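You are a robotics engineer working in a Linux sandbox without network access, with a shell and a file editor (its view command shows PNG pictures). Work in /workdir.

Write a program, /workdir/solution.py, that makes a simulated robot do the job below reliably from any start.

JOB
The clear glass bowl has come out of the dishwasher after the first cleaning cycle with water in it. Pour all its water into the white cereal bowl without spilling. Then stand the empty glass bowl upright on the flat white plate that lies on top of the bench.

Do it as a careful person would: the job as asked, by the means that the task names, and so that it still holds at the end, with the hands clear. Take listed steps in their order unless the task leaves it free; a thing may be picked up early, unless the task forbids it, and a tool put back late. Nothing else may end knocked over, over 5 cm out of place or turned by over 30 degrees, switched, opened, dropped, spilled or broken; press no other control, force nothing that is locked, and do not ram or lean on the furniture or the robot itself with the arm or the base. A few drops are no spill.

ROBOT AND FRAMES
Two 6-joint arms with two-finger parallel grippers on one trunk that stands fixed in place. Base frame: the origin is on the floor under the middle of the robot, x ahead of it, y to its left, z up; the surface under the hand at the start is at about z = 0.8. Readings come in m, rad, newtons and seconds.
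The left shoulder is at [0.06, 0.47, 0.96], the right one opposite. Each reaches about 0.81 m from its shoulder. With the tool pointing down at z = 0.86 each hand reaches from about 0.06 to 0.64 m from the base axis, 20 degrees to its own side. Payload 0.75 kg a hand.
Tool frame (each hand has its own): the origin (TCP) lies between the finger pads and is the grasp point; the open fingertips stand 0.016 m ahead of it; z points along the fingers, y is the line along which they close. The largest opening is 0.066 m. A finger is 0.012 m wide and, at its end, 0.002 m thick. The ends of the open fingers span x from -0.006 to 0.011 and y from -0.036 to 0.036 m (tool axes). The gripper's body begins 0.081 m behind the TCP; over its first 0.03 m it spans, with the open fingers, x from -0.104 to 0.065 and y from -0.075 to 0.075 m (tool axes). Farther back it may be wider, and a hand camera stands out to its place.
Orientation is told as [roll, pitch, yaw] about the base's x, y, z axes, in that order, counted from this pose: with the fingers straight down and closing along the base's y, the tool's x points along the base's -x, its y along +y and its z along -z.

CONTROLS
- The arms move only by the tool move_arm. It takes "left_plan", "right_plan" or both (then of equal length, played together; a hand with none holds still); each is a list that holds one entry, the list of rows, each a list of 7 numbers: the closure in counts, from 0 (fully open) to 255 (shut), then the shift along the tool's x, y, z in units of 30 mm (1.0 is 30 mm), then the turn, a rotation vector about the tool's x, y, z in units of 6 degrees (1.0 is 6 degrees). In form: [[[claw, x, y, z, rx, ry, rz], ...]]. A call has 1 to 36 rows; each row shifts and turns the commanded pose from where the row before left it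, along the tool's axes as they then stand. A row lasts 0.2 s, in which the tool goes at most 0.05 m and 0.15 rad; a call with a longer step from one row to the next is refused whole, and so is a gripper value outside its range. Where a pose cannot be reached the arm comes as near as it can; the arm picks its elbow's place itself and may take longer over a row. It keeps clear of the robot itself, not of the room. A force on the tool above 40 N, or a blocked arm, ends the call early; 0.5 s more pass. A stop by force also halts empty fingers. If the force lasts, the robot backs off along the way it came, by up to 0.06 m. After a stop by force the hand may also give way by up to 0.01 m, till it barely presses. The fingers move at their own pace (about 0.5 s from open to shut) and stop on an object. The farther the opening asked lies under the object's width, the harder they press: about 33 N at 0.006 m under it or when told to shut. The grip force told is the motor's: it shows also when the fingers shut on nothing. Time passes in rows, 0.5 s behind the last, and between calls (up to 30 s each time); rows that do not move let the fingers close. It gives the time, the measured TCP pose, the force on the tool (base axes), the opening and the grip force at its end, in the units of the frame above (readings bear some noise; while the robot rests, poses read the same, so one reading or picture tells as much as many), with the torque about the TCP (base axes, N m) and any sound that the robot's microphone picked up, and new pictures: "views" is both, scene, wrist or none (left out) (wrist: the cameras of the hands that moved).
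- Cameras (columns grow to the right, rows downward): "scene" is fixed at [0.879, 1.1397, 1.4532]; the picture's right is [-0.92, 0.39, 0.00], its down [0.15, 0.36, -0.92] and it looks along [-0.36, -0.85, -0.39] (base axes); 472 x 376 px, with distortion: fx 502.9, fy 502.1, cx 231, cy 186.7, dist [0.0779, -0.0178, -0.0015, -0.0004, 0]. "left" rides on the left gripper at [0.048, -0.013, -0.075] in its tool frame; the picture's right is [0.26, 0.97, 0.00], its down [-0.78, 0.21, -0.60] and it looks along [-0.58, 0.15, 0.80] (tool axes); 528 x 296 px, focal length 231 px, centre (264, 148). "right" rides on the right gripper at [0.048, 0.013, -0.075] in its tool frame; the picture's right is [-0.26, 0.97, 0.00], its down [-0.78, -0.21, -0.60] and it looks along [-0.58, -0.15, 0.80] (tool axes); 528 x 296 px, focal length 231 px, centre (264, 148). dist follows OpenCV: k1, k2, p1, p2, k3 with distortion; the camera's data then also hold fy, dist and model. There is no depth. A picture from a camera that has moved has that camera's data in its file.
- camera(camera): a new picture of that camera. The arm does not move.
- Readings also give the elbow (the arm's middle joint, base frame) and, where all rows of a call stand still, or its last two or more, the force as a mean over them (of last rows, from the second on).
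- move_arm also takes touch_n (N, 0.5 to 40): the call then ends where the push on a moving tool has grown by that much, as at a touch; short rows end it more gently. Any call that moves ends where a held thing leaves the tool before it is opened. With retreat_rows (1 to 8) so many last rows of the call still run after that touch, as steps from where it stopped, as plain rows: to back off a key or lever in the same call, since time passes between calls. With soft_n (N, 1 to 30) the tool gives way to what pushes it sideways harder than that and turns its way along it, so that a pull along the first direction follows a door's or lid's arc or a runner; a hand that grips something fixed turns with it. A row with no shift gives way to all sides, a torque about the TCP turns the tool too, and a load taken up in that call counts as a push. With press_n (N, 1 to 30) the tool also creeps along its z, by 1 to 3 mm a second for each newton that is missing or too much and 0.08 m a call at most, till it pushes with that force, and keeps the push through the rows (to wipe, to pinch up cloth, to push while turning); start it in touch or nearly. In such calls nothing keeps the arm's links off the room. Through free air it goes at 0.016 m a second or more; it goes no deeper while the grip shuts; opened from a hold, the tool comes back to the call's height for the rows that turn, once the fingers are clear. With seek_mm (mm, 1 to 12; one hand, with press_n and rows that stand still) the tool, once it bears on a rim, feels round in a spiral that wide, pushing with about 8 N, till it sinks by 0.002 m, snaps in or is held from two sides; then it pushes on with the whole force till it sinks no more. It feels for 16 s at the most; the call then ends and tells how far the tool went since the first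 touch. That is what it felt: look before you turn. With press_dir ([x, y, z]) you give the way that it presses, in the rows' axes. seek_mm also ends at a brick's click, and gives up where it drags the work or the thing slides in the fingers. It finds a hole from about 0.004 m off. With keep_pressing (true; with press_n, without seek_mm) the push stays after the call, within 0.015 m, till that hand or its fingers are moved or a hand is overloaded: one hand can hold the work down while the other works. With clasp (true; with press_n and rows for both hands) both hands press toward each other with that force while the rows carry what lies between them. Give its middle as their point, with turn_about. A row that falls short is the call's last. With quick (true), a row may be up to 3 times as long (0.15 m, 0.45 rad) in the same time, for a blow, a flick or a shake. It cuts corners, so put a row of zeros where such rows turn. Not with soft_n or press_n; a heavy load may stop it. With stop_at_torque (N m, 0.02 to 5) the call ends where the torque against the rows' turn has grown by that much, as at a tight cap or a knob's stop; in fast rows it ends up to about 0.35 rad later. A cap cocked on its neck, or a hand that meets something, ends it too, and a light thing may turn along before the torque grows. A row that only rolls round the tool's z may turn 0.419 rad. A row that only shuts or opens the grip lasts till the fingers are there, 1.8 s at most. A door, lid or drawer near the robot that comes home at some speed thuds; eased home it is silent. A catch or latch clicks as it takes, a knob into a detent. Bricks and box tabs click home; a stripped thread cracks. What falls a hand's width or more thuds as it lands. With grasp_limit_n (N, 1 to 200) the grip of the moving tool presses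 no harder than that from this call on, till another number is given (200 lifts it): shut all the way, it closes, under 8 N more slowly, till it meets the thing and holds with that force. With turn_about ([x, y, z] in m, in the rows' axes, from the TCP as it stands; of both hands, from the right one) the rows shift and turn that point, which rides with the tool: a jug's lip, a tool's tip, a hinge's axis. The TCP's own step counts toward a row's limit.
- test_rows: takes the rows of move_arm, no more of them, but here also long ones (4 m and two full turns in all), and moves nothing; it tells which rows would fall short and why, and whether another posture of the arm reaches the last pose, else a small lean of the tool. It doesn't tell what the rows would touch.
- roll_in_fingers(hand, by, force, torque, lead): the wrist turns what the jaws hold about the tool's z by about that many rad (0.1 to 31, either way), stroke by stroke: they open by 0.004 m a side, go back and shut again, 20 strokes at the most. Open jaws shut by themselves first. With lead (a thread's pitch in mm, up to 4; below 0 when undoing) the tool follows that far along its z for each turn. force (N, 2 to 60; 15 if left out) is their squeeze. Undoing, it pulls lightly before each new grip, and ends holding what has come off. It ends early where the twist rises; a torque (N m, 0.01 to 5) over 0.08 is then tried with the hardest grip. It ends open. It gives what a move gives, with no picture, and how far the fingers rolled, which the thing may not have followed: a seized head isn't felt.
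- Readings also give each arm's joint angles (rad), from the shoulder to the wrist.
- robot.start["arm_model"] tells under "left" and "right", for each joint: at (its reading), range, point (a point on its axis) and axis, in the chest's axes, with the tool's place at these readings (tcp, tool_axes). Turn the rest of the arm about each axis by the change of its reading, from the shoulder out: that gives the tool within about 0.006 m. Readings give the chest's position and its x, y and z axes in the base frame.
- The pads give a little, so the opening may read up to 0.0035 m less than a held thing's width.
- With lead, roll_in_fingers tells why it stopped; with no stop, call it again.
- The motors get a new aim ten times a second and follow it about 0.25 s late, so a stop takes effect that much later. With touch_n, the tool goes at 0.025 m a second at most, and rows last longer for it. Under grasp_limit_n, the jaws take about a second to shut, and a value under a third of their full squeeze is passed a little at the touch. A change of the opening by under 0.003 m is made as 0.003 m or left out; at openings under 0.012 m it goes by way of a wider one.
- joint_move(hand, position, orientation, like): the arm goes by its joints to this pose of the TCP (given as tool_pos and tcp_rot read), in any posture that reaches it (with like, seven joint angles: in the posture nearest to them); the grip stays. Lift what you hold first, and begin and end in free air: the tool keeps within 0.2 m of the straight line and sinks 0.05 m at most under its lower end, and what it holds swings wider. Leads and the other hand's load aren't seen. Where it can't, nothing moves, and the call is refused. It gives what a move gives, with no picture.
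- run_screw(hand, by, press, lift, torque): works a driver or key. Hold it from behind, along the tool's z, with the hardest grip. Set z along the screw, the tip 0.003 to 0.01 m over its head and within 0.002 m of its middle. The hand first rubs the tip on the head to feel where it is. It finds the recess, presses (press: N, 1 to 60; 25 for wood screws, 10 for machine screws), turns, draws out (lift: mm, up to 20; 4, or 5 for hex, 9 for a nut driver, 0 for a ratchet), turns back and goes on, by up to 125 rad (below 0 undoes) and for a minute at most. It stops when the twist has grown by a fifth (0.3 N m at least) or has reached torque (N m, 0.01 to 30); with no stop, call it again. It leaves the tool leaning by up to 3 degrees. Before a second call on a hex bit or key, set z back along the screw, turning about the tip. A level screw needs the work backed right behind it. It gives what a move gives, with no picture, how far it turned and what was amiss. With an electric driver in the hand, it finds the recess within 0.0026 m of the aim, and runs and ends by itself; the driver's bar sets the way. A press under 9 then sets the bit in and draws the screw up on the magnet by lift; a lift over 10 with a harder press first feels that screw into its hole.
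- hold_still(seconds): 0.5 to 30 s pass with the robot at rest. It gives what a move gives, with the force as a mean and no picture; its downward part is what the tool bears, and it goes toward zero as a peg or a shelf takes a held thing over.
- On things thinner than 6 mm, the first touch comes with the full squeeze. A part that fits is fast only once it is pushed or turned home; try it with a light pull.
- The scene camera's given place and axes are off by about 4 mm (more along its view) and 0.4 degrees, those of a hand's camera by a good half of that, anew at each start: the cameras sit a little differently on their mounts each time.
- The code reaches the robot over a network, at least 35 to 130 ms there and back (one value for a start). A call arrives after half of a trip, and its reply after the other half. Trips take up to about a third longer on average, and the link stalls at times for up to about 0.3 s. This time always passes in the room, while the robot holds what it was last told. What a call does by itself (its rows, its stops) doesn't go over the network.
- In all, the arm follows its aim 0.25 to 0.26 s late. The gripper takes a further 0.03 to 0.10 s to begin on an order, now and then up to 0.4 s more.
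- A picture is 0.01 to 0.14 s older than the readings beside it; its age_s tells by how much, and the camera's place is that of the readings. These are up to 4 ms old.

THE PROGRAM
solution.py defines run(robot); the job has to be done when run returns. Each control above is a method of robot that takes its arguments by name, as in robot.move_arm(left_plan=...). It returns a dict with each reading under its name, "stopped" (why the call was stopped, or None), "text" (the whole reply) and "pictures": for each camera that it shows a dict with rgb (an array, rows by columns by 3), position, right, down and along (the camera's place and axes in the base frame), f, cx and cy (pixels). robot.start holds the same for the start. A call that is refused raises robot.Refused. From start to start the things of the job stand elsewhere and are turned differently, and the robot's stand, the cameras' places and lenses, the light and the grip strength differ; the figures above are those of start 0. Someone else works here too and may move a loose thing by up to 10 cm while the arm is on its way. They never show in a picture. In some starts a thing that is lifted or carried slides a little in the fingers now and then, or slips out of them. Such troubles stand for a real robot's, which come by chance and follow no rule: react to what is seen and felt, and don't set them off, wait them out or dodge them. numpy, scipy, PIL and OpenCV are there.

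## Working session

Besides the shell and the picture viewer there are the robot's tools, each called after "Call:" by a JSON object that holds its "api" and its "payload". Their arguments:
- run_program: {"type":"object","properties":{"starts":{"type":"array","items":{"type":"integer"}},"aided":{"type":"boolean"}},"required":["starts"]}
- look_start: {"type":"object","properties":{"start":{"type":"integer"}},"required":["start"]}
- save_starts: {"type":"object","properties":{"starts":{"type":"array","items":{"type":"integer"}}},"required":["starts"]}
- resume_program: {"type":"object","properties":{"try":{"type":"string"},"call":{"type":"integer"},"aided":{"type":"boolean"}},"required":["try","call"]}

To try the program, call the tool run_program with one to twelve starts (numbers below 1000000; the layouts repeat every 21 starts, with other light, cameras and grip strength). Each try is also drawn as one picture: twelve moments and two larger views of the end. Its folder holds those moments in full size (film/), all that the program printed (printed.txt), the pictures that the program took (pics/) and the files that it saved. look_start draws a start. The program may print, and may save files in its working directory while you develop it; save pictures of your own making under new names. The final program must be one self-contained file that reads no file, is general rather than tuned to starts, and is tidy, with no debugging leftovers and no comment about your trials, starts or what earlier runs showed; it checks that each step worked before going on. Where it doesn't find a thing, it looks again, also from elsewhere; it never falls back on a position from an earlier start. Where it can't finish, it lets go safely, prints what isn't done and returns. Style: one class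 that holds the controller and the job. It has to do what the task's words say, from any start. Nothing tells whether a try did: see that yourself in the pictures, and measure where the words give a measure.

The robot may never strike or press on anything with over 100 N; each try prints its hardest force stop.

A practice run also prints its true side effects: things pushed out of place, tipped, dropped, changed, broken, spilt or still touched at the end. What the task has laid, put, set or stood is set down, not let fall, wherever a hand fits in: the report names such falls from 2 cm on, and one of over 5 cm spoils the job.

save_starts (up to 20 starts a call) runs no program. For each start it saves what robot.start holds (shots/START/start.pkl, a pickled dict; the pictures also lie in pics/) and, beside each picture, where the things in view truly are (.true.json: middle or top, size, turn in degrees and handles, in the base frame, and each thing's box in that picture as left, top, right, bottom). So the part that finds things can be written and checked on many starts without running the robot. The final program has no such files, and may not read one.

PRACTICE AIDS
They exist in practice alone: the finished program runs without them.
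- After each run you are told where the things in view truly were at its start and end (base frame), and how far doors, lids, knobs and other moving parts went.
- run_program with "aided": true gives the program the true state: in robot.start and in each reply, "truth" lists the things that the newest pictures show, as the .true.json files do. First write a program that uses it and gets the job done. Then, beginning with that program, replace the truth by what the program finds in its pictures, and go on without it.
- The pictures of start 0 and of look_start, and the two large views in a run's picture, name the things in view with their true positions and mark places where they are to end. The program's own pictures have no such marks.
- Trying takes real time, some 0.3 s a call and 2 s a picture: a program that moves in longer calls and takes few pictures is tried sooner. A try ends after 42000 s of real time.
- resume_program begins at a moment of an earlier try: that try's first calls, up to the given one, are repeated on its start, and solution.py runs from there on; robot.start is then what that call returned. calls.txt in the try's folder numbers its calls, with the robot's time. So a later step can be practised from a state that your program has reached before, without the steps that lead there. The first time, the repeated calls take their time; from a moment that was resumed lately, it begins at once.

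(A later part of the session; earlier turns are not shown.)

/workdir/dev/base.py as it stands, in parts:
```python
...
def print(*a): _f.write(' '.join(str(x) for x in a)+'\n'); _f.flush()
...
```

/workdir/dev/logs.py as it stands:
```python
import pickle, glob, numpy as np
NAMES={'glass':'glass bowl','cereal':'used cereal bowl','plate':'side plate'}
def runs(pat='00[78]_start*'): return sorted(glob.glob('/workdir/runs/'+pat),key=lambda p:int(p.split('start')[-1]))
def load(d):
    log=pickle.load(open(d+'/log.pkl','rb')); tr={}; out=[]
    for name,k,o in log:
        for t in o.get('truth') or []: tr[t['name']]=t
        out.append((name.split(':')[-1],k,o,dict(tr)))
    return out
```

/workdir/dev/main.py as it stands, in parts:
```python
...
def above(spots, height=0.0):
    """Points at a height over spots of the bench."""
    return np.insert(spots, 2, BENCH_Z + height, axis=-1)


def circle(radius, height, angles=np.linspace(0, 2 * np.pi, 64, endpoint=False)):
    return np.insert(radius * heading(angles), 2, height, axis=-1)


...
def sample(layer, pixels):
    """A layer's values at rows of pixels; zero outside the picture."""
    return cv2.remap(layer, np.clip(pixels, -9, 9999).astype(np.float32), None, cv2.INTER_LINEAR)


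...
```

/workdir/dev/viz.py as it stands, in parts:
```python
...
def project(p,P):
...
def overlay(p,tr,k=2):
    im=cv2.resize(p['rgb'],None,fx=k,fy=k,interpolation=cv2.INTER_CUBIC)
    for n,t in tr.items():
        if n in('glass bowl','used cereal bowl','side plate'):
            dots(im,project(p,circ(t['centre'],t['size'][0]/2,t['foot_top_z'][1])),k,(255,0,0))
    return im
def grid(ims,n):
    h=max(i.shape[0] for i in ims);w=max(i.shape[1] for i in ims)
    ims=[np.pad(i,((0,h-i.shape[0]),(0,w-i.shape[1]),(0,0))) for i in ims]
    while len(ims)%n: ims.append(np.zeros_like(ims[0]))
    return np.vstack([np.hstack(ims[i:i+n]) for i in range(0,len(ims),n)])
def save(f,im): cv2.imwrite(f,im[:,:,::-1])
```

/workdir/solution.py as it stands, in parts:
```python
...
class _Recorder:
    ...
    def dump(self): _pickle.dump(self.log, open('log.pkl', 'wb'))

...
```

```bash
cd /workdir/dev; cat > t6.py <<'EOF'
from logs import *
import sys
np.set_printoptions(precision=3, suppress=True, linewidth=160)
for d in sorted(glob.glob('/workdir/runs/'+sys.argv[1])):
    try: L=load(d)
    except Exception as e: continue
    prev=None; held=False
    for i,(t,k,o,tr) in enumerate(L):
        if 'time_s' not in o or 'left_tool_pos' not in o: continue
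        fresh={x['name'] for x in o.get('truth') or []}
        shut=min(o['left_gripper_width'],o['right_gripper_width'])<.045
        for n in NAMES.values():
            if n not in fresh: continue
            c=np.array(tr[n]['centre'])
            if prev is None: prev={}
            if n in prev and np.linalg.norm(c-prev[n][0])>.006 and (n!='glass bowl' or not(shut or held)):
                print(d.split('/')[-1],n,'call',prev[n][1],'->',i)
                for m in range(prev[n][1]-1,min(i+3,len(L))):
                    oo=L[m][2]
                    if 'right_tool_pos' not in oo: continue
                    cc=np.array(L[m][3][n]['centre'])
                    print('    ',m,L[m][0][:28].ljust(28),oo['time_s'],cc,'fresh' if n in{x['name'] for x in oo.get('truth') or []} else '     ',[round(float(np.linalg.norm(np.array(oo[h+'_tool_pos'])-prev[n][0])),3) for h in('left','right')])
            prev[n]=(c,i)
            if n=='glass bowl': held=shut
        held=held or shut
EOF
python3 t6.py '0*' | head -90
```

```text
004_start3 glass bowl call 15 -> 16
     14 pre                          26.8 [0.373 0.183 0.84 ] fresh [0.172, 0.597]
     15 at                           28.8 [0.373 0.183 0.84 ] fresh [0.127, 0.597]
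     16 -fix                         29.9 [0.403 0.155 0.84 ] fresh [0.081, 0.597]
     17 -fix                         30.7 [0.409 0.149 0.84 ] fresh [0.074, 0.597]
     18 shut                         32.4 [0.409 0.149 0.84 ] fresh [0.072, 0.597]
004_start3 glass bowl call 16 -> 17
     15 at                           28.8 [0.373 0.183 0.84 ] fresh [0.167, 0.577]
     16 -fix                         29.9 [0.403 0.155 0.84 ] fresh [0.122, 0.577]
     17 -fix                         30.7 [0.409 0.149 0.84 ] fresh [0.114, 0.577]
     18 shut                         32.4 [0.409 0.149 0.84 ] fresh [0.112, 0.577]
     19 lift                         34.6 [0.409 0.149 0.84 ] fresh [0.132, 0.577]
004_start3 glass bowl call 27 -> 28
     26 pre                          49.8 [0.412 0.146 0.84 ] fresh [0.181, 0.571]
     27 at                           52.1 [0.412 0.146 0.84 ] fresh [0.12, 0.571]
     28 -fix                         53.4 [0.453 0.109 0.84 ] fresh [0.062, 0.571]
     29 -fix                         54.1 [0.454 0.108 0.84 ] fresh [0.061, 0.571]
     30 shut                         55.7 [0.454 0.108 0.84 ] fresh [0.061, 0.571]
007_start0 glass bowl call 24 -> 25
     23 look_plate                   53.9 [0.516 0.003 0.84 ] fresh [0.471, 0.344]
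     24 near                         58.1 [0.516 0.003 0.84 ] fresh [0.472, 0.157]
     25 pre                          59.5 [0.461 0.034 0.84 ] fresh [0.472, 0.11]
     26 near                         60.9 [0.461 0.034 0.84 ] fresh [0.472, 0.166]
     27 pre                          62.3 [0.461 0.034 0.84 ] fresh [0.472, 0.178]
008_start14 glass bowl call 25 -> 26
     24 look_plate                   53.5 [0.415 0.061 0.84 ] fresh [0.391, 0.308]
     25 near                         56.5 [0.415 0.061 0.84 ] fresh [0.392, 0.157]
     26 pre                          57.9 [0.496 0.046 0.84 ] fresh [0.392, 0.121]
     27 near                         60.0 [0.512 0.044 0.84 ] fresh [0.392, 0.17]
     28 pre                          61.4 [0.512 0.044 0.84 ] fresh [0.392, 0.087]
008_start14 glass bowl call 26 -> 27
     25 near                         56.5 [0.415 0.061 0.84 ] fresh [0.436, 0.193]
     26 pre                          57.9 [0.496 0.046 0.84 ] fresh [0.436, 0.186]
     27 near                         60.0 [0.512 0.044 0.84 ] fresh [0.437, 0.153]
     28 pre                          61.4 [0.512 0.044 0.84 ] fresh [0.437, 0.113]
     29 near                         63.2 [0.512 0.044 0.84 ] fresh [0.437, 0.15]
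008_start14 side plate call 35 -> 36
     34 shut                         69.4 [ 0.533 -0.148  0.81 ] fresh [0.602, 0.187]
     35 lift                         70.8 [ 0.533 -0.148  0.81 ] fresh [0.602, 0.186]
     36 carry2                       73.8 [ 0.533 -0.156  0.81 ] fresh [0.603, 0.087]
     37 lower                        76.2 [ 0.533 -0.156  0.81 ] fresh [0.603, 0.074]
     38 open                         77.4 [ 0.533 -0.156  0.81 ] fresh [0.603, 0.07]
008_start18 glass bowl call 25 -> 26
     24 look_plate                   53.5 [ 0.421 -0.051  0.84 ] fresh [0.47, 0.366]
     25 near                         56.9 [ 0.421 -0.051  0.84 ] fresh [0.47, 0.164]
     26 pre                          58.3 [ 0.472 -0.044  0.84 ] fresh [0.47, 0.129]
     27 near                         59.7 [ 0.515 -0.039  0.84 ] fresh [0.471, 0.15]
     28 pre                          61.2 [ 0.515 -0.039  0.84 ] fresh [0.471, 0.1]
008_start18 glass bowl call 26 -> 27
     25 near                         56.9 [ 0.421 -0.051  0.84 ] fresh [0.484, 0.189]
     26 pre                          58.3 [ 0.472 -0.044  0.84 ] fresh [0.484, 0.17]
     27 near                         59.7 [ 0.515 -0.039  0.84 ] fresh [0.484, 0.158]
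     28 pre                          61.2 [ 0.515 -0.039  0.84 ] fresh [0.484, 0.13]
     29 near                         62.6 [ 0.515 -0.039  0.84 ] fresh [0.484, 0.149]
008_start20 used cereal bowl call 30 -> 31
     29 tilt                         61.0 [0.316 0.045 0.834] fresh [0.163, 0.447]
     30 pour                         61.8 [0.316 0.045 0.834] fresh [0.158, 0.447]
     31 back                         65.2 [0.364 0.046 0.848] fresh [0.215, 0.447]
     32 carry2                       69.2 [0.353 0.094 0.834] fresh [0.235, 0.447]
     33 lower                        71.4 [0.353 0.094 0.834] fresh [0.225, 0.447]
008_start20 used cereal bowl call 31 -> 32
     30 pour                         61.8 [0.316 0.045 0.834] fresh [0.122, 0.446]
     31 back                         65.2 [0.364 0.046 0.848] fresh [0.174, 0.447]
     32 carry2                       69.2 [0.353 0.094 0.834] fresh [0.264, 0.447]
     33 lower                        71.4 [0.353 0.094 0.834] fresh [0.259, 0.447]
     34 open                         72.5 [0.353 0.094 0.834] fresh [0.257, 0.447]
008_start9 glass bowl call 25 -> 26
     24 look_plate                   53.7 [ 0.43  -0.027  0.84 ] fresh [0.456, 0.344]
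     25 near                         56.7 [ 0.43  -0.027  0.84 ] fresh [0.457, 0.16]
     26 pre                          58.1 [ 0.467 -0.031  0.84 ] fresh [0.457, 0.128]
     27 near                         59.5 [ 0.497 -0.035  0.84 ] fresh [0.457, 0.131]
     28 pre                          60.9 [ 0.497 -0.035  0.84 ] fresh [0.457, 0.108]
008_start9 glass bowl call 26 -> 27
     25 near                         56.7 [ 0.43  -0.027  0.84 ] fresh [0.473, 0.175]
     26 pre                          58.1 [ 0.467 -0.031  0.84 ] fresh [0.474, 0.158]
     27 near                         59.5 [ 0.497 -0.035  0.84 ] fresh [0.474, 0.141]
     28 pre                          60.9 [ 0.497 -0.035  0.84 ] fresh [0.474, 0.132]
     29 near                         62.3 [ 0.497 -0.035  0.84 ] fresh [0.474, 0.15]
009_start0 used cereal bowl call 8 -> 9
     7 shut                         11.3 [0.498 0.305 0.834] fresh [0.326, 0.708]
     8 lift                         12.8 [0.498 0.305 0.834] fresh [0.323, 0.708]
     9 stage                        14.8 [0.501 0.311 0.834] fresh [0.21, 0.708]
     10 tilt                         17.4 [0.504 0.318 0.834] fresh [0.184, 0.708]
     11 pour                         19.4 [0.504 0.318 0.834] fresh [0.187, 0.709]
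009_start0 used cereal bowl call 9 -> 10
     8 lift                         12.8 [0.498 0.305 0.834] fresh [0.329, 0.714]
     9 stage                        14.8 [0.501 0.311 0.834] fresh [0.217, 0.715]
     10 tilt                         17.4 [0.504 0.318 0.834] fresh [0.188, 0.715]
     11 pour                         19.4 [0.504 0.318 0.834] fresh [0.189, 0.715]
     12 pour                         22.0 [0.504 0.318 0.834] fresh [0.219, 0.715]Exception ignored on flushing sys.stdout:
BrokenPipeError: [Errno 32] Broken pipe
```

```bash
cd /workdir/dev; python3 t6.py '010_start20' 2>/dev/null | head -14; python3 - <<'EOF'
from logs import *
import viz, main as M
L=load('/workdir/runs/010_start20')
ims=[viz.overlay(L[i][2]['pictures']['right'],L[i][3],1) for i in (42,43,44,45)]
viz.save('o.png',viz.grid(ims,2))
EOF
```

```text
010_start20 used cereal bowl call 36 -> 37
     35 follow<follow<set_down<g     87.5 [0.316 0.045 0.834] fresh [0.135, 0.45]
     36 follow<follow<release<set_do 88.6 [0.315 0.049 0.834] fresh [0.134, 0.45]
     37 follow<follow<release<set_do 90.8 [0.314 0.055 0.834] fresh [0.135, 0.451]
     38 follow<follow<travel<look    92.1 [0.314 0.055 0.834] fresh [0.174, 0.451]
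     39 follow<follow<travel<park    98.8 [0.314 0.055 0.834] fresh [0.377, 0.451]
010_start20 glass bowl call 43 -> 44
     42 follow<follow<travel<look    107.3 [ 0.362 -0.137  0.84 ] fresh [0.523, 0.163]
     43 follow<follow<take<g         108.8 [ 0.363 -0.138  0.84 ] fresh [0.523, 0.133]
     44 follow<follow<take<g         109.6 [ 0.408 -0.182  0.84 ] fresh [0.524, 0.124]
     45 follow<follow<travel<look    111.4 [ 0.408 -0.182  0.84 ] fresh [0.524, 0.14]
     46 follow<follow<travel<look    112.9 [ 0.408 -0.182  0.84 ] fresh [0.524, 0.167]
010_start20 used cereal bowl call 48 -> 49
     47 follow<follow<take<g         114.3 [0.314 0.055 0.834] fresh [0.374, 0.16]
```

View /workdir/dev/o.png

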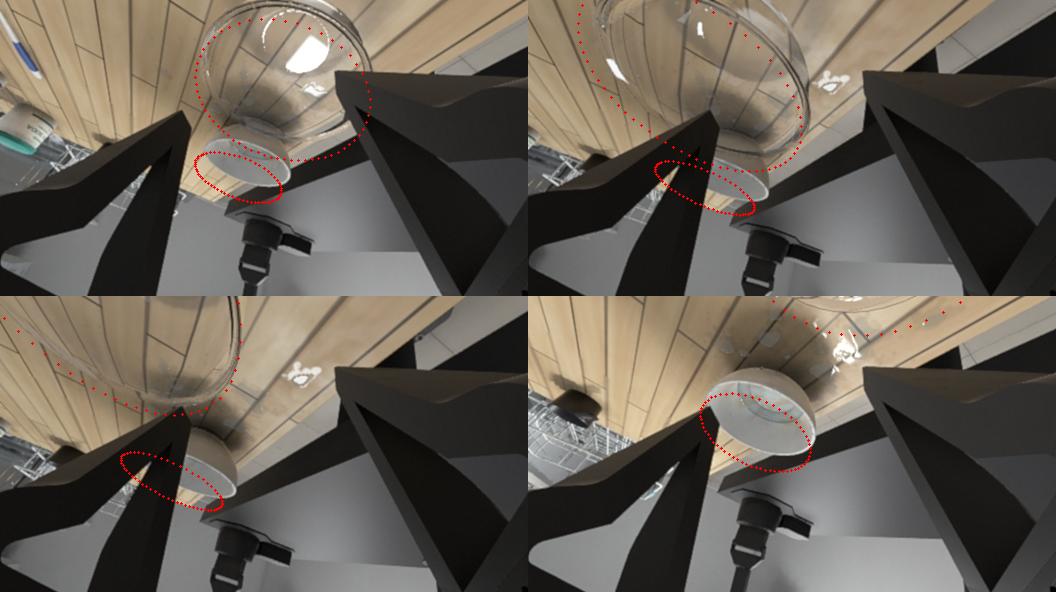

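```bash
cd /workdir/dev; ls ../runs/010_start20/film; python3 - <<'EOF'
from logs import *
import viz, main as M, cv2
L=load('/workdir/runs/010_start20')
ims=[]
for i in (17,30,31,34,41):
    p=L[i][2].get('pictures',{})
    if 'scene' in p:
        im=cv2.resize(p['scene']['rgb'][130:330,110:410],None,fx=1.7,fy=1.7,interpolation=cv2.INTER_CUBIC); cv2.putText(im,str(i),(5,20),0,.7,(255,0,0)); ims.append(im)
ims.append(L[33][2]['pictures']['left']['rgb'])
viz.save('o.png',viz.grid(ims,2))
for i in range(29,39):
    t,k,o,tr=L[i]; print(i,t[:30],o['time_s'],o['left_tool_pos'],np.degrees(o['left_tcp_rot']).round(),o['left_ft_force'],tr['glass bowl']['centre'],tr['glass bowl'].get('tilt'))
EOF
```

```text
00_0s.png
01_12s.png
02_37s.png
03_48s.png
04_70s.png
05_85s.png
06_107s.png
07_128s.png
08_161s.png
09_193s.png
10_234s.png
11_254s.png
29 follow<follow<take<g 62.3 [0.4733, 0.0264, 0.8493] [  16.   -9. -115.] [-1.2, 2.0, -13.2] [0.532, -0.006, 0.85] 3
30 follow<follow<carry<g 67.1 [0.1013, -0.04, 0.9273] [ 21. -10. -72.] [2.9, 23.0, -7.1] [0.159, -0.026, 0.929] 5
31 follow<follow<pour<g 69.7 [0.1747, -0.0303, 0.9784] [-10.  -9. -61.] [6.3, -24.9, 0.4] [0.225, -0.013, 0.948] 26
32 follow<follow<pour<g 75.2 [0.3328, 0.0526, 1.0593] [-83.  -1. -41.] [1.9, -3.2, 1.1] [0.326, 0.037, 0.994] 98
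33 follow<follow<retrace<pour 81.3 [0.1018, -0.0397, 0.9268] [ 21. -10. -72.] [2.0, 22.5, -6.4] [0.159, -0.025, 0.929] 5
34 follow<follow<carry<g 84.9 [0.3121, -0.0823, 0.8911] [  19.  -10. -134.] [-11.8, 22.5, -4.4] [0.356, -0.134, 0.897] 5
35 follow<follow<set_down<g 87.5 [0.3164, -0.0861, 0.8365] [  21.  -10. -135.] [3.3, -8.6, 9.8] [0.36, -0.138, 0.844] 7
36 follow<follow<release<set_down 88.6 [0.3156, -0.0854, 0.8363] [  20.  -10. -135.] [-1.4, 1.0, 2.2] [0.364, -0.141, 0.84] 0
37 follow<follow<release<set_down 90.8 [0.3024, -0.0495, 0.9252] [  19.  -10. -135.] [9.3, -20.1, -1.6] [0.362, -0.137, 0.84] 0
38 follow<follow<travel<look 92.1 [0.3706, -0.0421, 0.9712] [  20.  -10. -135.] [-13.7, 21.0, -5.5] [0.362, -0.137, 0.84] 0
```

View /workdir/dev/o.png

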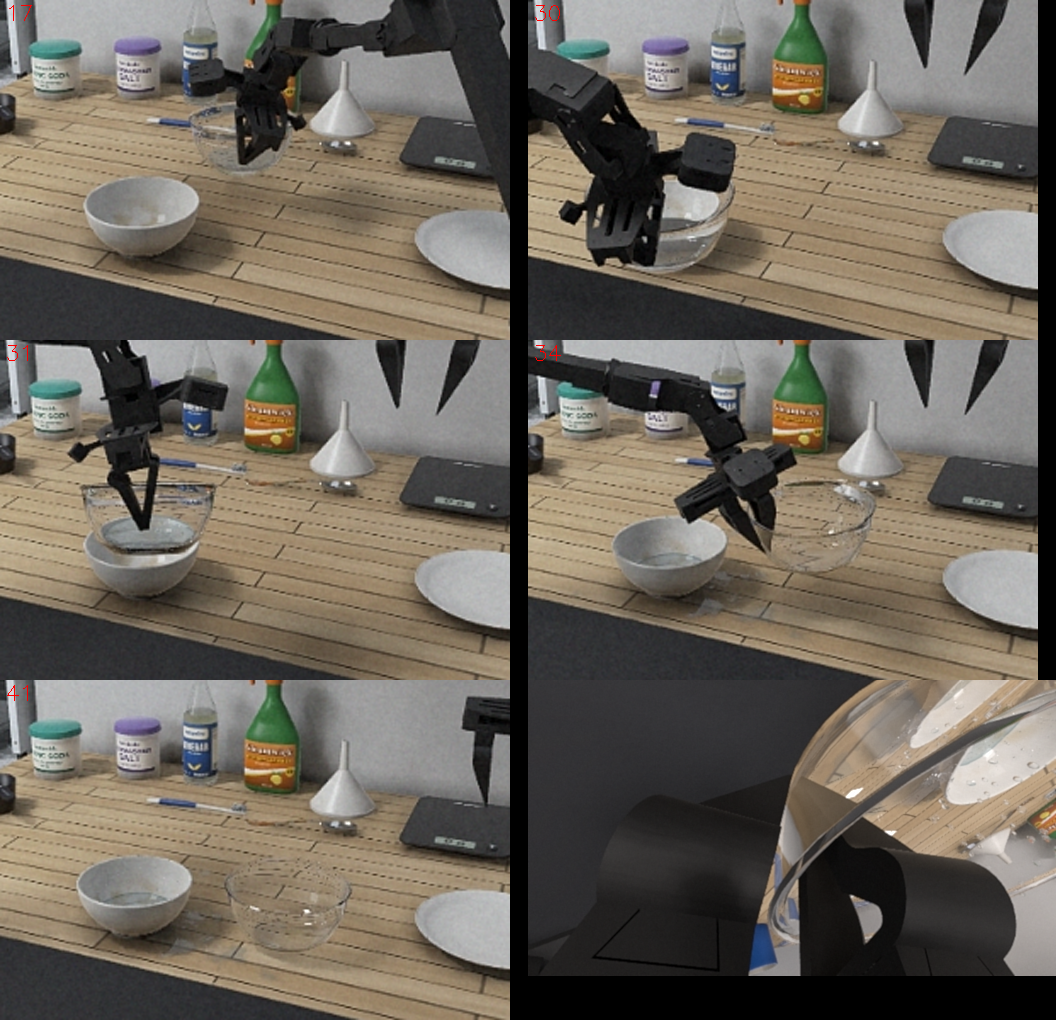

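```bash
cd /workdir/dev; sed -n '29,35p' ../runs/010_start20/calls.txt | cut -c1-150; python3 - <<'EOF'
from logs import *
L=load('/workdir/runs/010_start20')
a,b=L[32][1]['left_plan'],L[33][1]['left_plan']
open('../solution.py','w').write(f'''
def run(robot):
    o=robot.move_arm(left_plan={a!r},views="both")
    print([t for t in o["truth"] if t["name"]=="glass bowl"])
''')
EOF
```

```text
29 62.3 s move_arm
30 67.1 s move_arm
31 69.7 s move_arm
32 75.2 s move_arm
33 81.3 s move_arm
34 84.9 s move_arm
35 87.5 s move_arm
```

Call:
{"api": "resume_program", "payload": {"try": "010_start20", "call": 31, "aided": true}}

```text
start 20: the program ran to its end; ended at 75 s after 1 calls; force stops 0; side effects: glass bowl tipped; glass bowl is still touched; picture: runs/011_start20/film.png
truly, at the start (base frame, m): glass bowl middle [0.43, -0.177, 0.84], turned -90.0 degrees; used cereal bowl middle [0.316, 0.045, 0.834], turned -105.0 degrees; side plate middle [0.462, -0.384, 0.81], turned -4.0 degrees; measuring cup middle [0.574, 0.457, 0.828], turned -125.0 degrees; used mug middle [0.35, -0.568, 0.847], turned -90.0 degrees
truly, at the end (base frame, m): glass bowl middle [0.326, 0.037, 0.995], turned -51.0 degrees; used cereal bowl middle [0.316, 0.045, 0.834], turned -105.0 degrees; side plate middle [0.462, -0.384, 0.81], turned -4.0 degrees; used mug middle [0.35, -0.568, 0.847], turned -90.0 degrees
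truly, parts that move: kitchen scale tare button slides from 0 (shut) to 2 (open) mm: -0 at the start, -0 to -0 on the way, -0 at the end; spray bottle trigger turns from 0 (shut) to 20 (open) degrees: -0 at the start, -0 to -0 on the way, -0 at the end
[{'name': 'glass bowl', 'centre': [0.326, 0.037, 0.995], 'size': [0.16, 0.156, 0.079], 'yaw': -51.0, 'tilt': 98, 'foot_top_z': [0.911, 1.079]}]
```

```bash
cd /workdir; printf 'def run(robot):\n    robot.hold_still(seconds=0.5)\n' > solution.py
```

```text
(no output)
```

Call:
{"api": "resume_program", "payload": {"try": "010_start20", "call": 41, "aided": true}}

```text
start 20: the program ran to its end; ended at 102 s after 1 calls; force stops 0; side effects: something was spilt; picture: runs/012_start20/film.png
truly, at the start (base frame, m): glass bowl middle [0.43, -0.177, 0.84], turned -90.0 degrees; used cereal bowl middle [0.316, 0.045, 0.834], turned -105.0 degrees; side plate middle [0.462, -0.384, 0.81], turned -4.0 degrees; measuring cup middle [0.574, 0.457, 0.828], turned -125.0 degrees; used mug middle [0.35, -0.568, 0.847], turned -90.0 degrees
truly, at the end (base frame, m): glass bowl middle [0.362, -0.137, 0.84], turned -131.0 degrees; used cereal bowl middle [0.314, 0.055, 0.834], turned -113.0 degrees; side plate middle [0.462, -0.384, 0.81], turned -4.0 degrees; used mug middle [0.35, -0.568, 0.847], turned -90.0 degrees; kitchen scale tare button middle [0.714, -0.355, 0.819], slid to -0.0 (shut 0.0, open 0.002)
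truly, parts that move: right bench drawer slides from 0 (shut) to 420 (open) mm: 0 at the start, 0 to 0 on the way, 0 at the end; kitchen scale tare button slides from 0 (shut) to 2 (open) mm: -0 at the start, -0 to -0 on the way, -0 at the end
```

View /workdir/runs/011_start20/film.png

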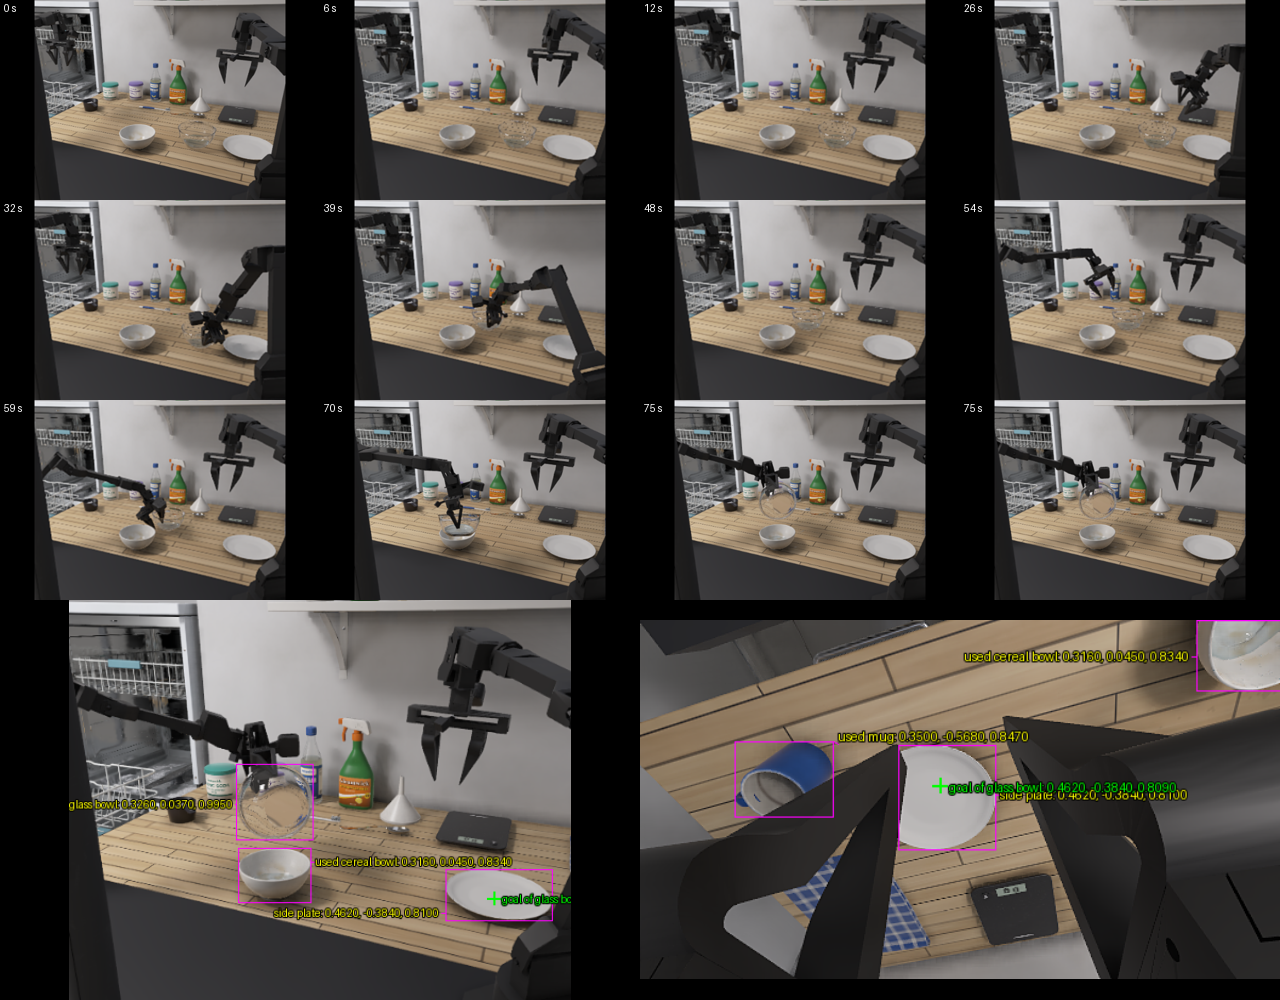

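Call:
{"api": "resume_program", "payload": {"try": "010_start20", "call": 32, "aided": true}}

```text
start 20: the program ran to its end; ended at 76 s after 1 calls; force stops 0; side effects: glass bowl tipped; spilled 3 ml or g; glass bowl is still touched; something was spilt; picture: runs/013_start20/film.png
truly, at the start (base frame, m): glass bowl middle [0.43, -0.177, 0.84], turned -90.0 degrees; used cereal bowl middle [0.316, 0.045, 0.834], turned -105.0 degrees; side plate middle [0.462, -0.384, 0.81], turned -4.0 degrees; measuring cup middle [0.574, 0.457, 0.828], turned -125.0 degrees; used mug middle [0.35, -0.568, 0.847], turned -90.0 degrees
truly, at the end (base frame, m): glass bowl middle [0.326, 0.037, 0.994], turned -51.0 degrees; used cereal bowl middle [0.316, 0.045, 0.834], turned -105.0 degrees; side plate middle [0.462, -0.384, 0.81], turned -4.0 degrees; used mug middle [0.35, -0.568, 0.847], turned -90.0 degrees
```

Call:
{"api": "resume_program", "payload": {"try": "010_start20", "call": 33, "aided": true}}

```text
start 20: the program ran to its end; ended at 82 s after 1 calls; force stops 0; side effects: glass bowl is still touched; something was spilt; picture: runs/014_start20/film.png
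truly, at the start (base frame, m): glass bowl middle [0.43, -0.177, 0.84], turned -90.0 degrees; used cereal bowl middle [0.316, 0.045, 0.834], turned -105.0 degrees; side plate middle [0.462, -0.384, 0.81], turned -4.0 degrees; measuring cup middle [0.574, 0.457, 0.828], turned -125.0 degrees; used mug middle [0.35, -0.568, 0.847], turned -90.0 degrees
truly, at the end (base frame, m): glass bowl middle [0.16, -0.026, 0.929], turned -69.0 degrees; used cereal bowl middle [0.316, 0.045, 0.834], turned -105.0 degrees; side plate middle [0.462, -0.384, 0.81], turned -4.0 degrees; used mug middle [0.35, -0.568, 0.847], turned -90.0 degrees
```

```bash
cd /workdir/dev; python3 - <<'EOF'
from logs import *
L=load('/workdir/runs/010_start20')
a=L[32][1]['left_plan'][0]
open('../solution.py','w').write(f'''
import pickle
def run(robot):
    rows={a!r}; out=[]
    for i,k in ((0,6),(6,8),(8,10),(10,12),(12,14),(14,17),(17,23)):
        o=robot.move_arm(left_plan=[rows[i:k]],views="both"); out.append(o)
        print([(t["centre"],t.get("tilt")) for t in o["truth"] if t["name"]=="glass bowl"])
    pickle.dump(out,open("o.pkl","wb"))
''')
EOF
```

```text
(no output)
```

Call:
{"api": "resume_program", "payload": {"try": "010_start20", "call": 31, "aided": true}}

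```text
start 20: the program ran to its end; ended at 78 s after 7 calls; force stops 0; side effects: glass bowl tipped; glass bowl is still touched; picture: runs/015_start20/film.png
truly, at the start (base frame, m): glass bowl middle [0.43, -0.177, 0.84], turned -90.0 degrees; used cereal bowl middle [0.316, 0.045, 0.834], turned -105.0 degrees; side plate middle [0.462, -0.384, 0.81], turned -4.0 degrees; measuring cup middle [0.574, 0.457, 0.828], turned -125.0 degrees; used mug middle [0.35, -0.568, 0.847], turned -90.0 degrees
truly, at the end (base frame, m): glass bowl middle [0.327, 0.037, 0.996], turned -51.0 degrees; used cereal bowl middle [0.316, 0.045, 0.834], turned -105.0 degrees; side plate middle [0.462, -0.384, 0.81], turned -4.0 degrees; used mug middle [0.35, -0.568, 0.847], turned -90.0 degrees
[([0.259, -0.002, 0.959], 46)]
[([0.271, 0.004, 0.962], 54)]
[([0.28, 0.009, 0.969], 62)]
[([0.292, 0.015, 0.984], 70)]
[([0.302, 0.021, 0.988], 78)]
[([0.318, 0.031, 0.993], 90)]
[([0.327, 0.037, 0.996], 98)]
```

```bash
cd /workdir/dev; python3 - <<'EOF'
import pickle,cv2,viz,glob
O=pickle.load(open(sorted(glob.glob('../runs/*/o.pkl'))[-1],'rb'))
ims=[cv2.resize(o['pictures']['scene']['rgb'][160:310,130:280],None,fx=2,fy=2,interpolation=cv2.INTER_CUBIC) for o in O[:6]]
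b=[o['pictures']['left']['rgb'][:,228:] for o in O[:6]]
viz.save('o.png',viz.grid(ims[:3]+b[:3]+ims[3:]+b[3:],3))
EOF
```

```text
(no output)
```

View /workdir/dev/o.png

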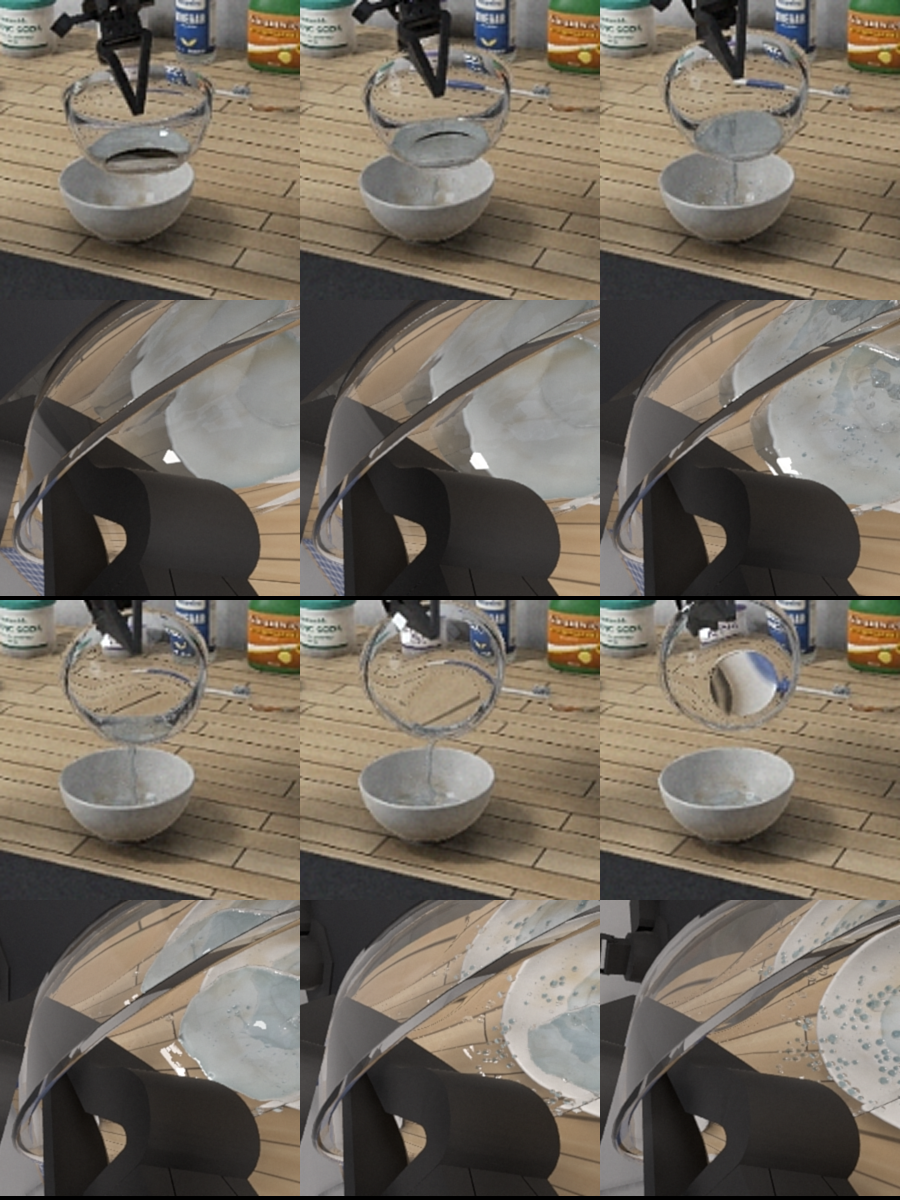

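```bash
cd /workdir/dev; cat > mkpour.py <<'EOF'
import sys
from logs import *
run,call,dx,dy,dz,n=sys.argv[1],int(sys.argv[2]),*map(float,sys.argv[3:7])
L=load('/workdir/runs/'+run)
a=L[call+1][1]['left_plan'][0]
open('../solution.py','w').write(f'''
import numpy as np
from scipy.spatial.transform import Rotation, Slerp
def run(robot):
    rows=[r for r in {a!r} if any(r[1:])]
    r=Rotation.from_euler("xyz",robot.start["left_tcp_rot"]).as_matrix()@np.diag([-1.,1,-1]); p=np.zeros(3); P=[p];R=[r]
    for w in rows:
        p=p+r@np.array(w[1:4])*.03; r=r@Rotation.from_rotvec(np.radians(w[4:])*6).as_matrix(); P.append(p);R.append(r)
    t=np.linspace(0,len(rows),int({n})+1); off=np.array([{dx},{dy},{dz}])/1000
    Q=np.array([np.interp(t,range(len(P)),c) for c in np.array(P).T]).T+off; S=Slerp(range(len(R)),Rotation.from_matrix(R))(t).as_matrix()
    Q=np.concatenate([np.outer(np.arange(5)/5,off),Q]); S=np.concatenate([[R[0]]*5,S])
    out=[[255,*(S[i].T@(Q[i+1]-Q[i])/.03).tolist(),*(np.degrees(Rotation.from_matrix(S[i].T@S[i+1]).as_rotvec())/6).tolist()] for i in range(len(Q)-1)]+[[255,0,0,0,0,0,0]]*4
    for i in range(0,len(out),36): robot.move_arm(left_plan=[out[i:i+36]],quick={n<10})
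''')
EOF
python3 mkpour.py 010_start20 31 0 0 50 18
```

```text
(no output)
```

Call:
{"api": "resume_program", "payload": {"try": "010_start20", "call": 31}}

```text
start 20: the program ran to its end; ended at 76 s after 1 calls; force stops 0; side effects: glass bowl tipped; glass bowl is still touched; picture: runs/016_start20/film.png
truly, at the start (base frame, m): glass bowl middle [0.43, -0.177, 0.84], turned -90.0 degrees; used cereal bowl middle [0.316, 0.045, 0.834], turned -105.0 degrees; side plate middle [0.462, -0.384, 0.81], turned -4.0 degrees; measuring cup middle [0.574, 0.457, 0.828], turned -125.0 degrees; used mug middle [0.35, -0.568, 0.847], turned -90.0 degrees
truly, at the end (base frame, m): glass bowl middle [0.326, 0.04, 1.045], turned -50.0 degrees; used cereal bowl middle [0.316, 0.045, 0.834], turned -105.0 degrees; side plate middle [0.462, -0.384, 0.81], turned -4.0 degrees; used mug middle [0.35, -0.568, 0.847], turned -90.0 degrees
```

```bash
cd /workdir/dev; python3 mkpour.py 010_start20 31 0 0 50 54
```

```text
(no output)
```

Call:
{"api": "resume_program", "payload": {"try": "010_start20", "call": 31}}

```text
start 20: the program ran to its end; ended at 83 s after 2 calls; force stops 0; side effects: glass bowl tipped; glass bowl is still touched; picture: runs/017_start20/film.png
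truly, at the start (base frame, m): glass bowl middle [0.43, -0.177, 0.84], turned -90.0 degrees; used cereal bowl middle [0.316, 0.045, 0.834], turned -105.0 degrees; side plate middle [0.462, -0.384, 0.81], turned -4.0 degrees; measuring cup middle [0.574, 0.457, 0.828], turned -125.0 degrees; used mug middle [0.35, -0.568, 0.847], turned -90.0 degrees
truly, at the end (base frame, m): glass bowl middle [0.325, 0.04, 1.044], turned -51.0 degrees; used cereal bowl middle [0.316, 0.045, 0.834], turned -105.0 degrees; side plate middle [0.462, -0.384, 0.81], turned -4.0 degrees; used mug middle [0.35, -0.568, 0.847], turned -90.0 degrees
```

```bash
cd /workdir/dev; python3 mkpour.py 010_start20 31 -30 0 50 18
```

```text
(no output)
```

Call:
{"api": "resume_program", "payload": {"try": "010_start20", "call": 31}}

```text
start 20: the program ran to its end; ended at 76 s after 1 calls; force stops 0; side effects: glass bowl tipped; glass bowl is still touched; picture: runs/018_start20/film.png
truly, at the start (base frame, m): glass bowl middle [0.43, -0.177, 0.84], turned -90.0 degrees; used cereal bowl middle [0.316, 0.045, 0.834], turned -105.0 degrees; side plate middle [0.462, -0.384, 0.81], turned -4.0 degrees; measuring cup middle [0.574, 0.457, 0.828], turned -125.0 degrees; used mug middle [0.35, -0.568, 0.847], turned -90.0 degrees
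truly, at the end (base frame, m): glass bowl middle [0.296, 0.04, 1.045], turned -51.0 degrees; used cereal bowl middle [0.316, 0.045, 0.834], turned -105.0 degrees; side plate middle [0.462, -0.384, 0.81], turned -4.0 degrees; used mug middle [0.35, -0.568, 0.847], turned -90.0 degrees
```

```bash
cd /workdir/dev; python3 mkpour.py 010_start20 31 15 8 0 18
```

```text
(no output)
```

Call:
{"api": "resume_program", "payload": {"try": "010_start20", "call": 31}}

```text
start 20: the program ran to its end; ended at 76 s after 1 calls; force stops 0; side effects: glass bowl tipped; glass bowl is still touched; picture: runs/019_start20/film.png
truly, at the start (base frame, m): glass bowl middle [0.43, -0.177, 0.84], turned -90.0 degrees; used cereal bowl middle [0.316, 0.045, 0.834], turned -105.0 degrees; side plate middle [0.462, -0.384, 0.81], turned -4.0 degrees; measuring cup middle [0.574, 0.457, 0.828], turned -125.0 degrees; used mug middle [0.35, -0.568, 0.847], turned -90.0 degrees
truly, at the end (base frame, m): glass bowl middle [0.341, 0.045, 0.994], turned -51.0 degrees; used cereal bowl middle [0.316, 0.045, 0.834], turned -105.0 degrees; side plate middle [0.462, -0.384, 0.81], turned -4.0 degrees; used mug middle [0.35, -0.568, 0.847], turned -90.0 degrees
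```

```bash
cd /workdir/dev; ls ../runs/013_start20 ../runs/013_start20/film; python3 - <<'EOF'
from logs import *
import viz, main as M, cv2
L=load('/workdir/runs/010_start20')
xs,ys=np.arange(.2,.5,.001),np.arange(-.2,.2,.001)
G=M.above(np.stack(np.meshgrid(xs[::-1],ys[::-1],indexing='ij'),-1))
ims=[]
for i,c in ((7,'scene'),(41,'scene'),(42,'right'),(45,'right')):
    p=L[i][2]['pictures'][c]; im=M.sample(p['rgb'],M.project(p,G)).copy()
    cv2.circle(im,(int((.199-.045)*1000),int((.499-.316)*1000)),75,(255,0,0),1); ims.append(im)
viz.save('o.png',viz.grid(ims,2))
EOF
```

```text
../runs/013_start20:
calls.txt
film
film.png
printed.txt
solution.py

../runs/013_start20/film:
00_67s.png
01_67s.png
02_67s.png
03_75s.png
04_75s.png
05_75s.png
06_75s.png
07_75s.png
08_75s.png
09_76s.png
10_76s.png
11_76s.png
```

View /workdir/dev/o.png

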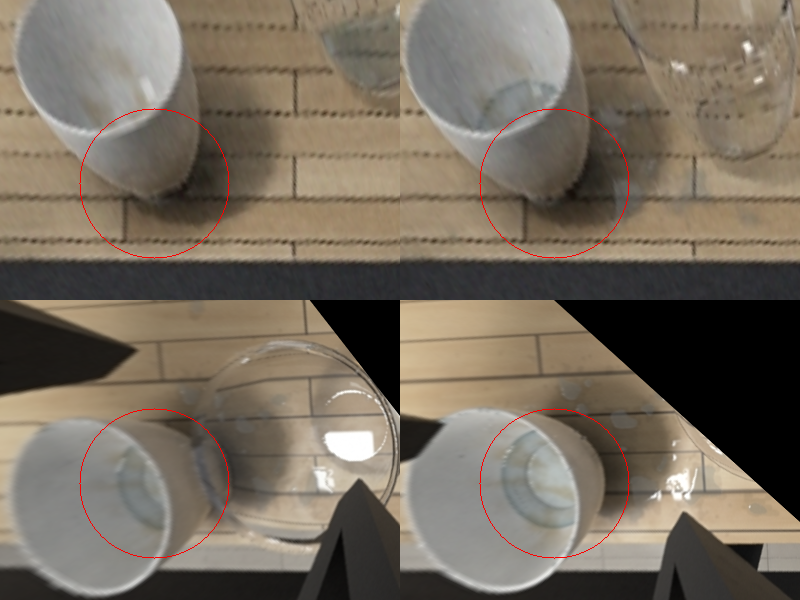

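```bash
cd /workdir/dev; python3 - <<'EOF'
s=open('mkpour.py').read()
s=s.replace("    rows=[r for","    import time; time.sleep({sys.argv[7] if len(sys.argv)>7 else 0})\n    rows=[r for")
s=s.replace("quick={n<10})\n","quick={n<10})\n    import pickle; pickle.dump(({' '.join(sys.argv[3:])!r},robot.camera(camera='scene')['pictures']['scene']),open('s.pkl','wb'))\n")
open('mkpour.py','w').write(s)
EOF
python3 mkpour.py 010_start20 31 0 0 0 9 0.3
```

```text
(no output)
```

Call:
{"api": "resume_program", "payload": {"try": "010_start20", "call": 31}}

```text
start 20: the program ran to its end; ended at 74 s after 2 calls; force stops 0; side effects: glass bowl tipped; spilled 15 ml or g; glass bowl is still touched; something was spilt; picture: runs/020_start20/film.png
truly, at the start (base frame, m): glass bowl middle [0.43, -0.177, 0.84], turned -90.0 degrees; used cereal bowl middle [0.316, 0.045, 0.834], turned -105.0 degrees; side plate middle [0.462, -0.384, 0.81], turned -4.0 degrees; measuring cup middle [0.574, 0.457, 0.828], turned -125.0 degrees; used mug middle [0.35, -0.568, 0.847], turned -90.0 degrees
truly, at the end (base frame, m): glass bowl middle [0.328, 0.037, 0.995], turned -51.0 degrees; used cereal bowl middle [0.316, 0.045, 0.834], turned -105.0 degrees; side plate middle [0.462, -0.384, 0.81], turned -4.0 degrees; used mug middle [0.35, -0.568, 0.847], turned -90.0 degrees
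```

```bash
cd /workdir/dev; python3 mkpour.py 010_start20 31 0 0 0 12 0.6
```

```text
(no output)
```

Call:
{"api": "resume_program", "payload": {"try": "010_start20", "call": 31}}

```text
start 20: the program ran to its end; ended at 75 s after 2 calls; force stops 0; side effects: glass bowl tipped; spilled 6 ml or g; glass bowl is still touched; something was spilt; picture: runs/021_start20/film.png
truly, at the start (base frame, m): glass bowl middle [0.43, -0.177, 0.84], turned -90.0 degrees; used cereal bowl middle [0.316, 0.045, 0.834], turned -105.0 degrees; side plate middle [0.462, -0.384, 0.81], turned -4.0 degrees; measuring cup middle [0.574, 0.457, 0.828], turned -125.0 degrees; used mug middle [0.35, -0.568, 0.847], turned -90.0 degrees
truly, at the end (base frame, m): glass bowl middle [0.327, 0.037, 0.996], turned -51.0 degrees; used cereal bowl middle [0.316, 0.045, 0.834], turned -105.0 degrees; side plate middle [0.462, -0.384, 0.81], turned -4.0 degrees; used mug middle [0.35, -0.568, 0.847], turned -90.0 degrees
```

```bash
cd /workdir/dev; python3 mkpour.py 010_start20 31 0 0 0 18 0.5
```

```text
(no output)
```

Call:
{"api": "resume_program", "payload": {"try": "010_start20", "call": 31}}

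```text
start 20: the program ran to its end; ended at 76 s after 2 calls; force stops 0; side effects: glass bowl tipped; glass bowl is still touched; picture: runs/022_start20/film.png
truly, at the start (base frame, m): glass bowl middle [0.43, -0.177, 0.84], turned -90.0 degrees; used cereal bowl middle [0.316, 0.045, 0.834], turned -105.0 degrees; side plate middle [0.462, -0.384, 0.81], turned -4.0 degrees; measuring cup middle [0.574, 0.457, 0.828], turned -125.0 degrees; used mug middle [0.35, -0.568, 0.847], turned -90.0 degrees
truly, at the end (base frame, m): glass bowl middle [0.326, 0.038, 0.995], turned -50.0 degrees; used cereal bowl middle [0.316, 0.045, 0.834], turned -105.0 degrees; side plate middle [0.462, -0.384, 0.81], turned -4.0 degrees; used mug middle [0.35, -0.568, 0.847], turned -90.0 degrees
```

```bash
cd /workdir/dev; python3 mkpour.py 010_start20 31 0 0 120 18 0.5
```

```text
(no output)
```

Call:
{"api": "resume_program", "payload": {"try": "010_start20", "call": 31}}

```text
start 20: the program ran to its end; ended at 76 s after 2 calls; force stops 0; side effects: glass bowl tipped; glass bowl is still touched; picture: runs/023_start20/film.png
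truly, at the start (base frame, m): glass bowl middle [0.43, -0.177, 0.84], turned -90.0 degrees; used cereal bowl middle [0.316, 0.045, 0.834], turned -105.0 degrees; side plate middle [0.462, -0.384, 0.81], turned -4.0 degrees; measuring cup middle [0.574, 0.457, 0.828], turned -125.0 degrees; used mug middle [0.35, -0.568, 0.847], turned -90.0 degrees
truly, at the end (base frame, m): glass bowl middle [0.326, 0.043, 1.116], turned -51.0 degrees; used cereal bowl middle [0.316, 0.045, 0.834], turned -105.0 degrees; side plate middle [0.462, -0.384, 0.81], turned -4.0 degrees; used mug middle [0.35, -0.568, 0.847], turned -90.0 degrees
```

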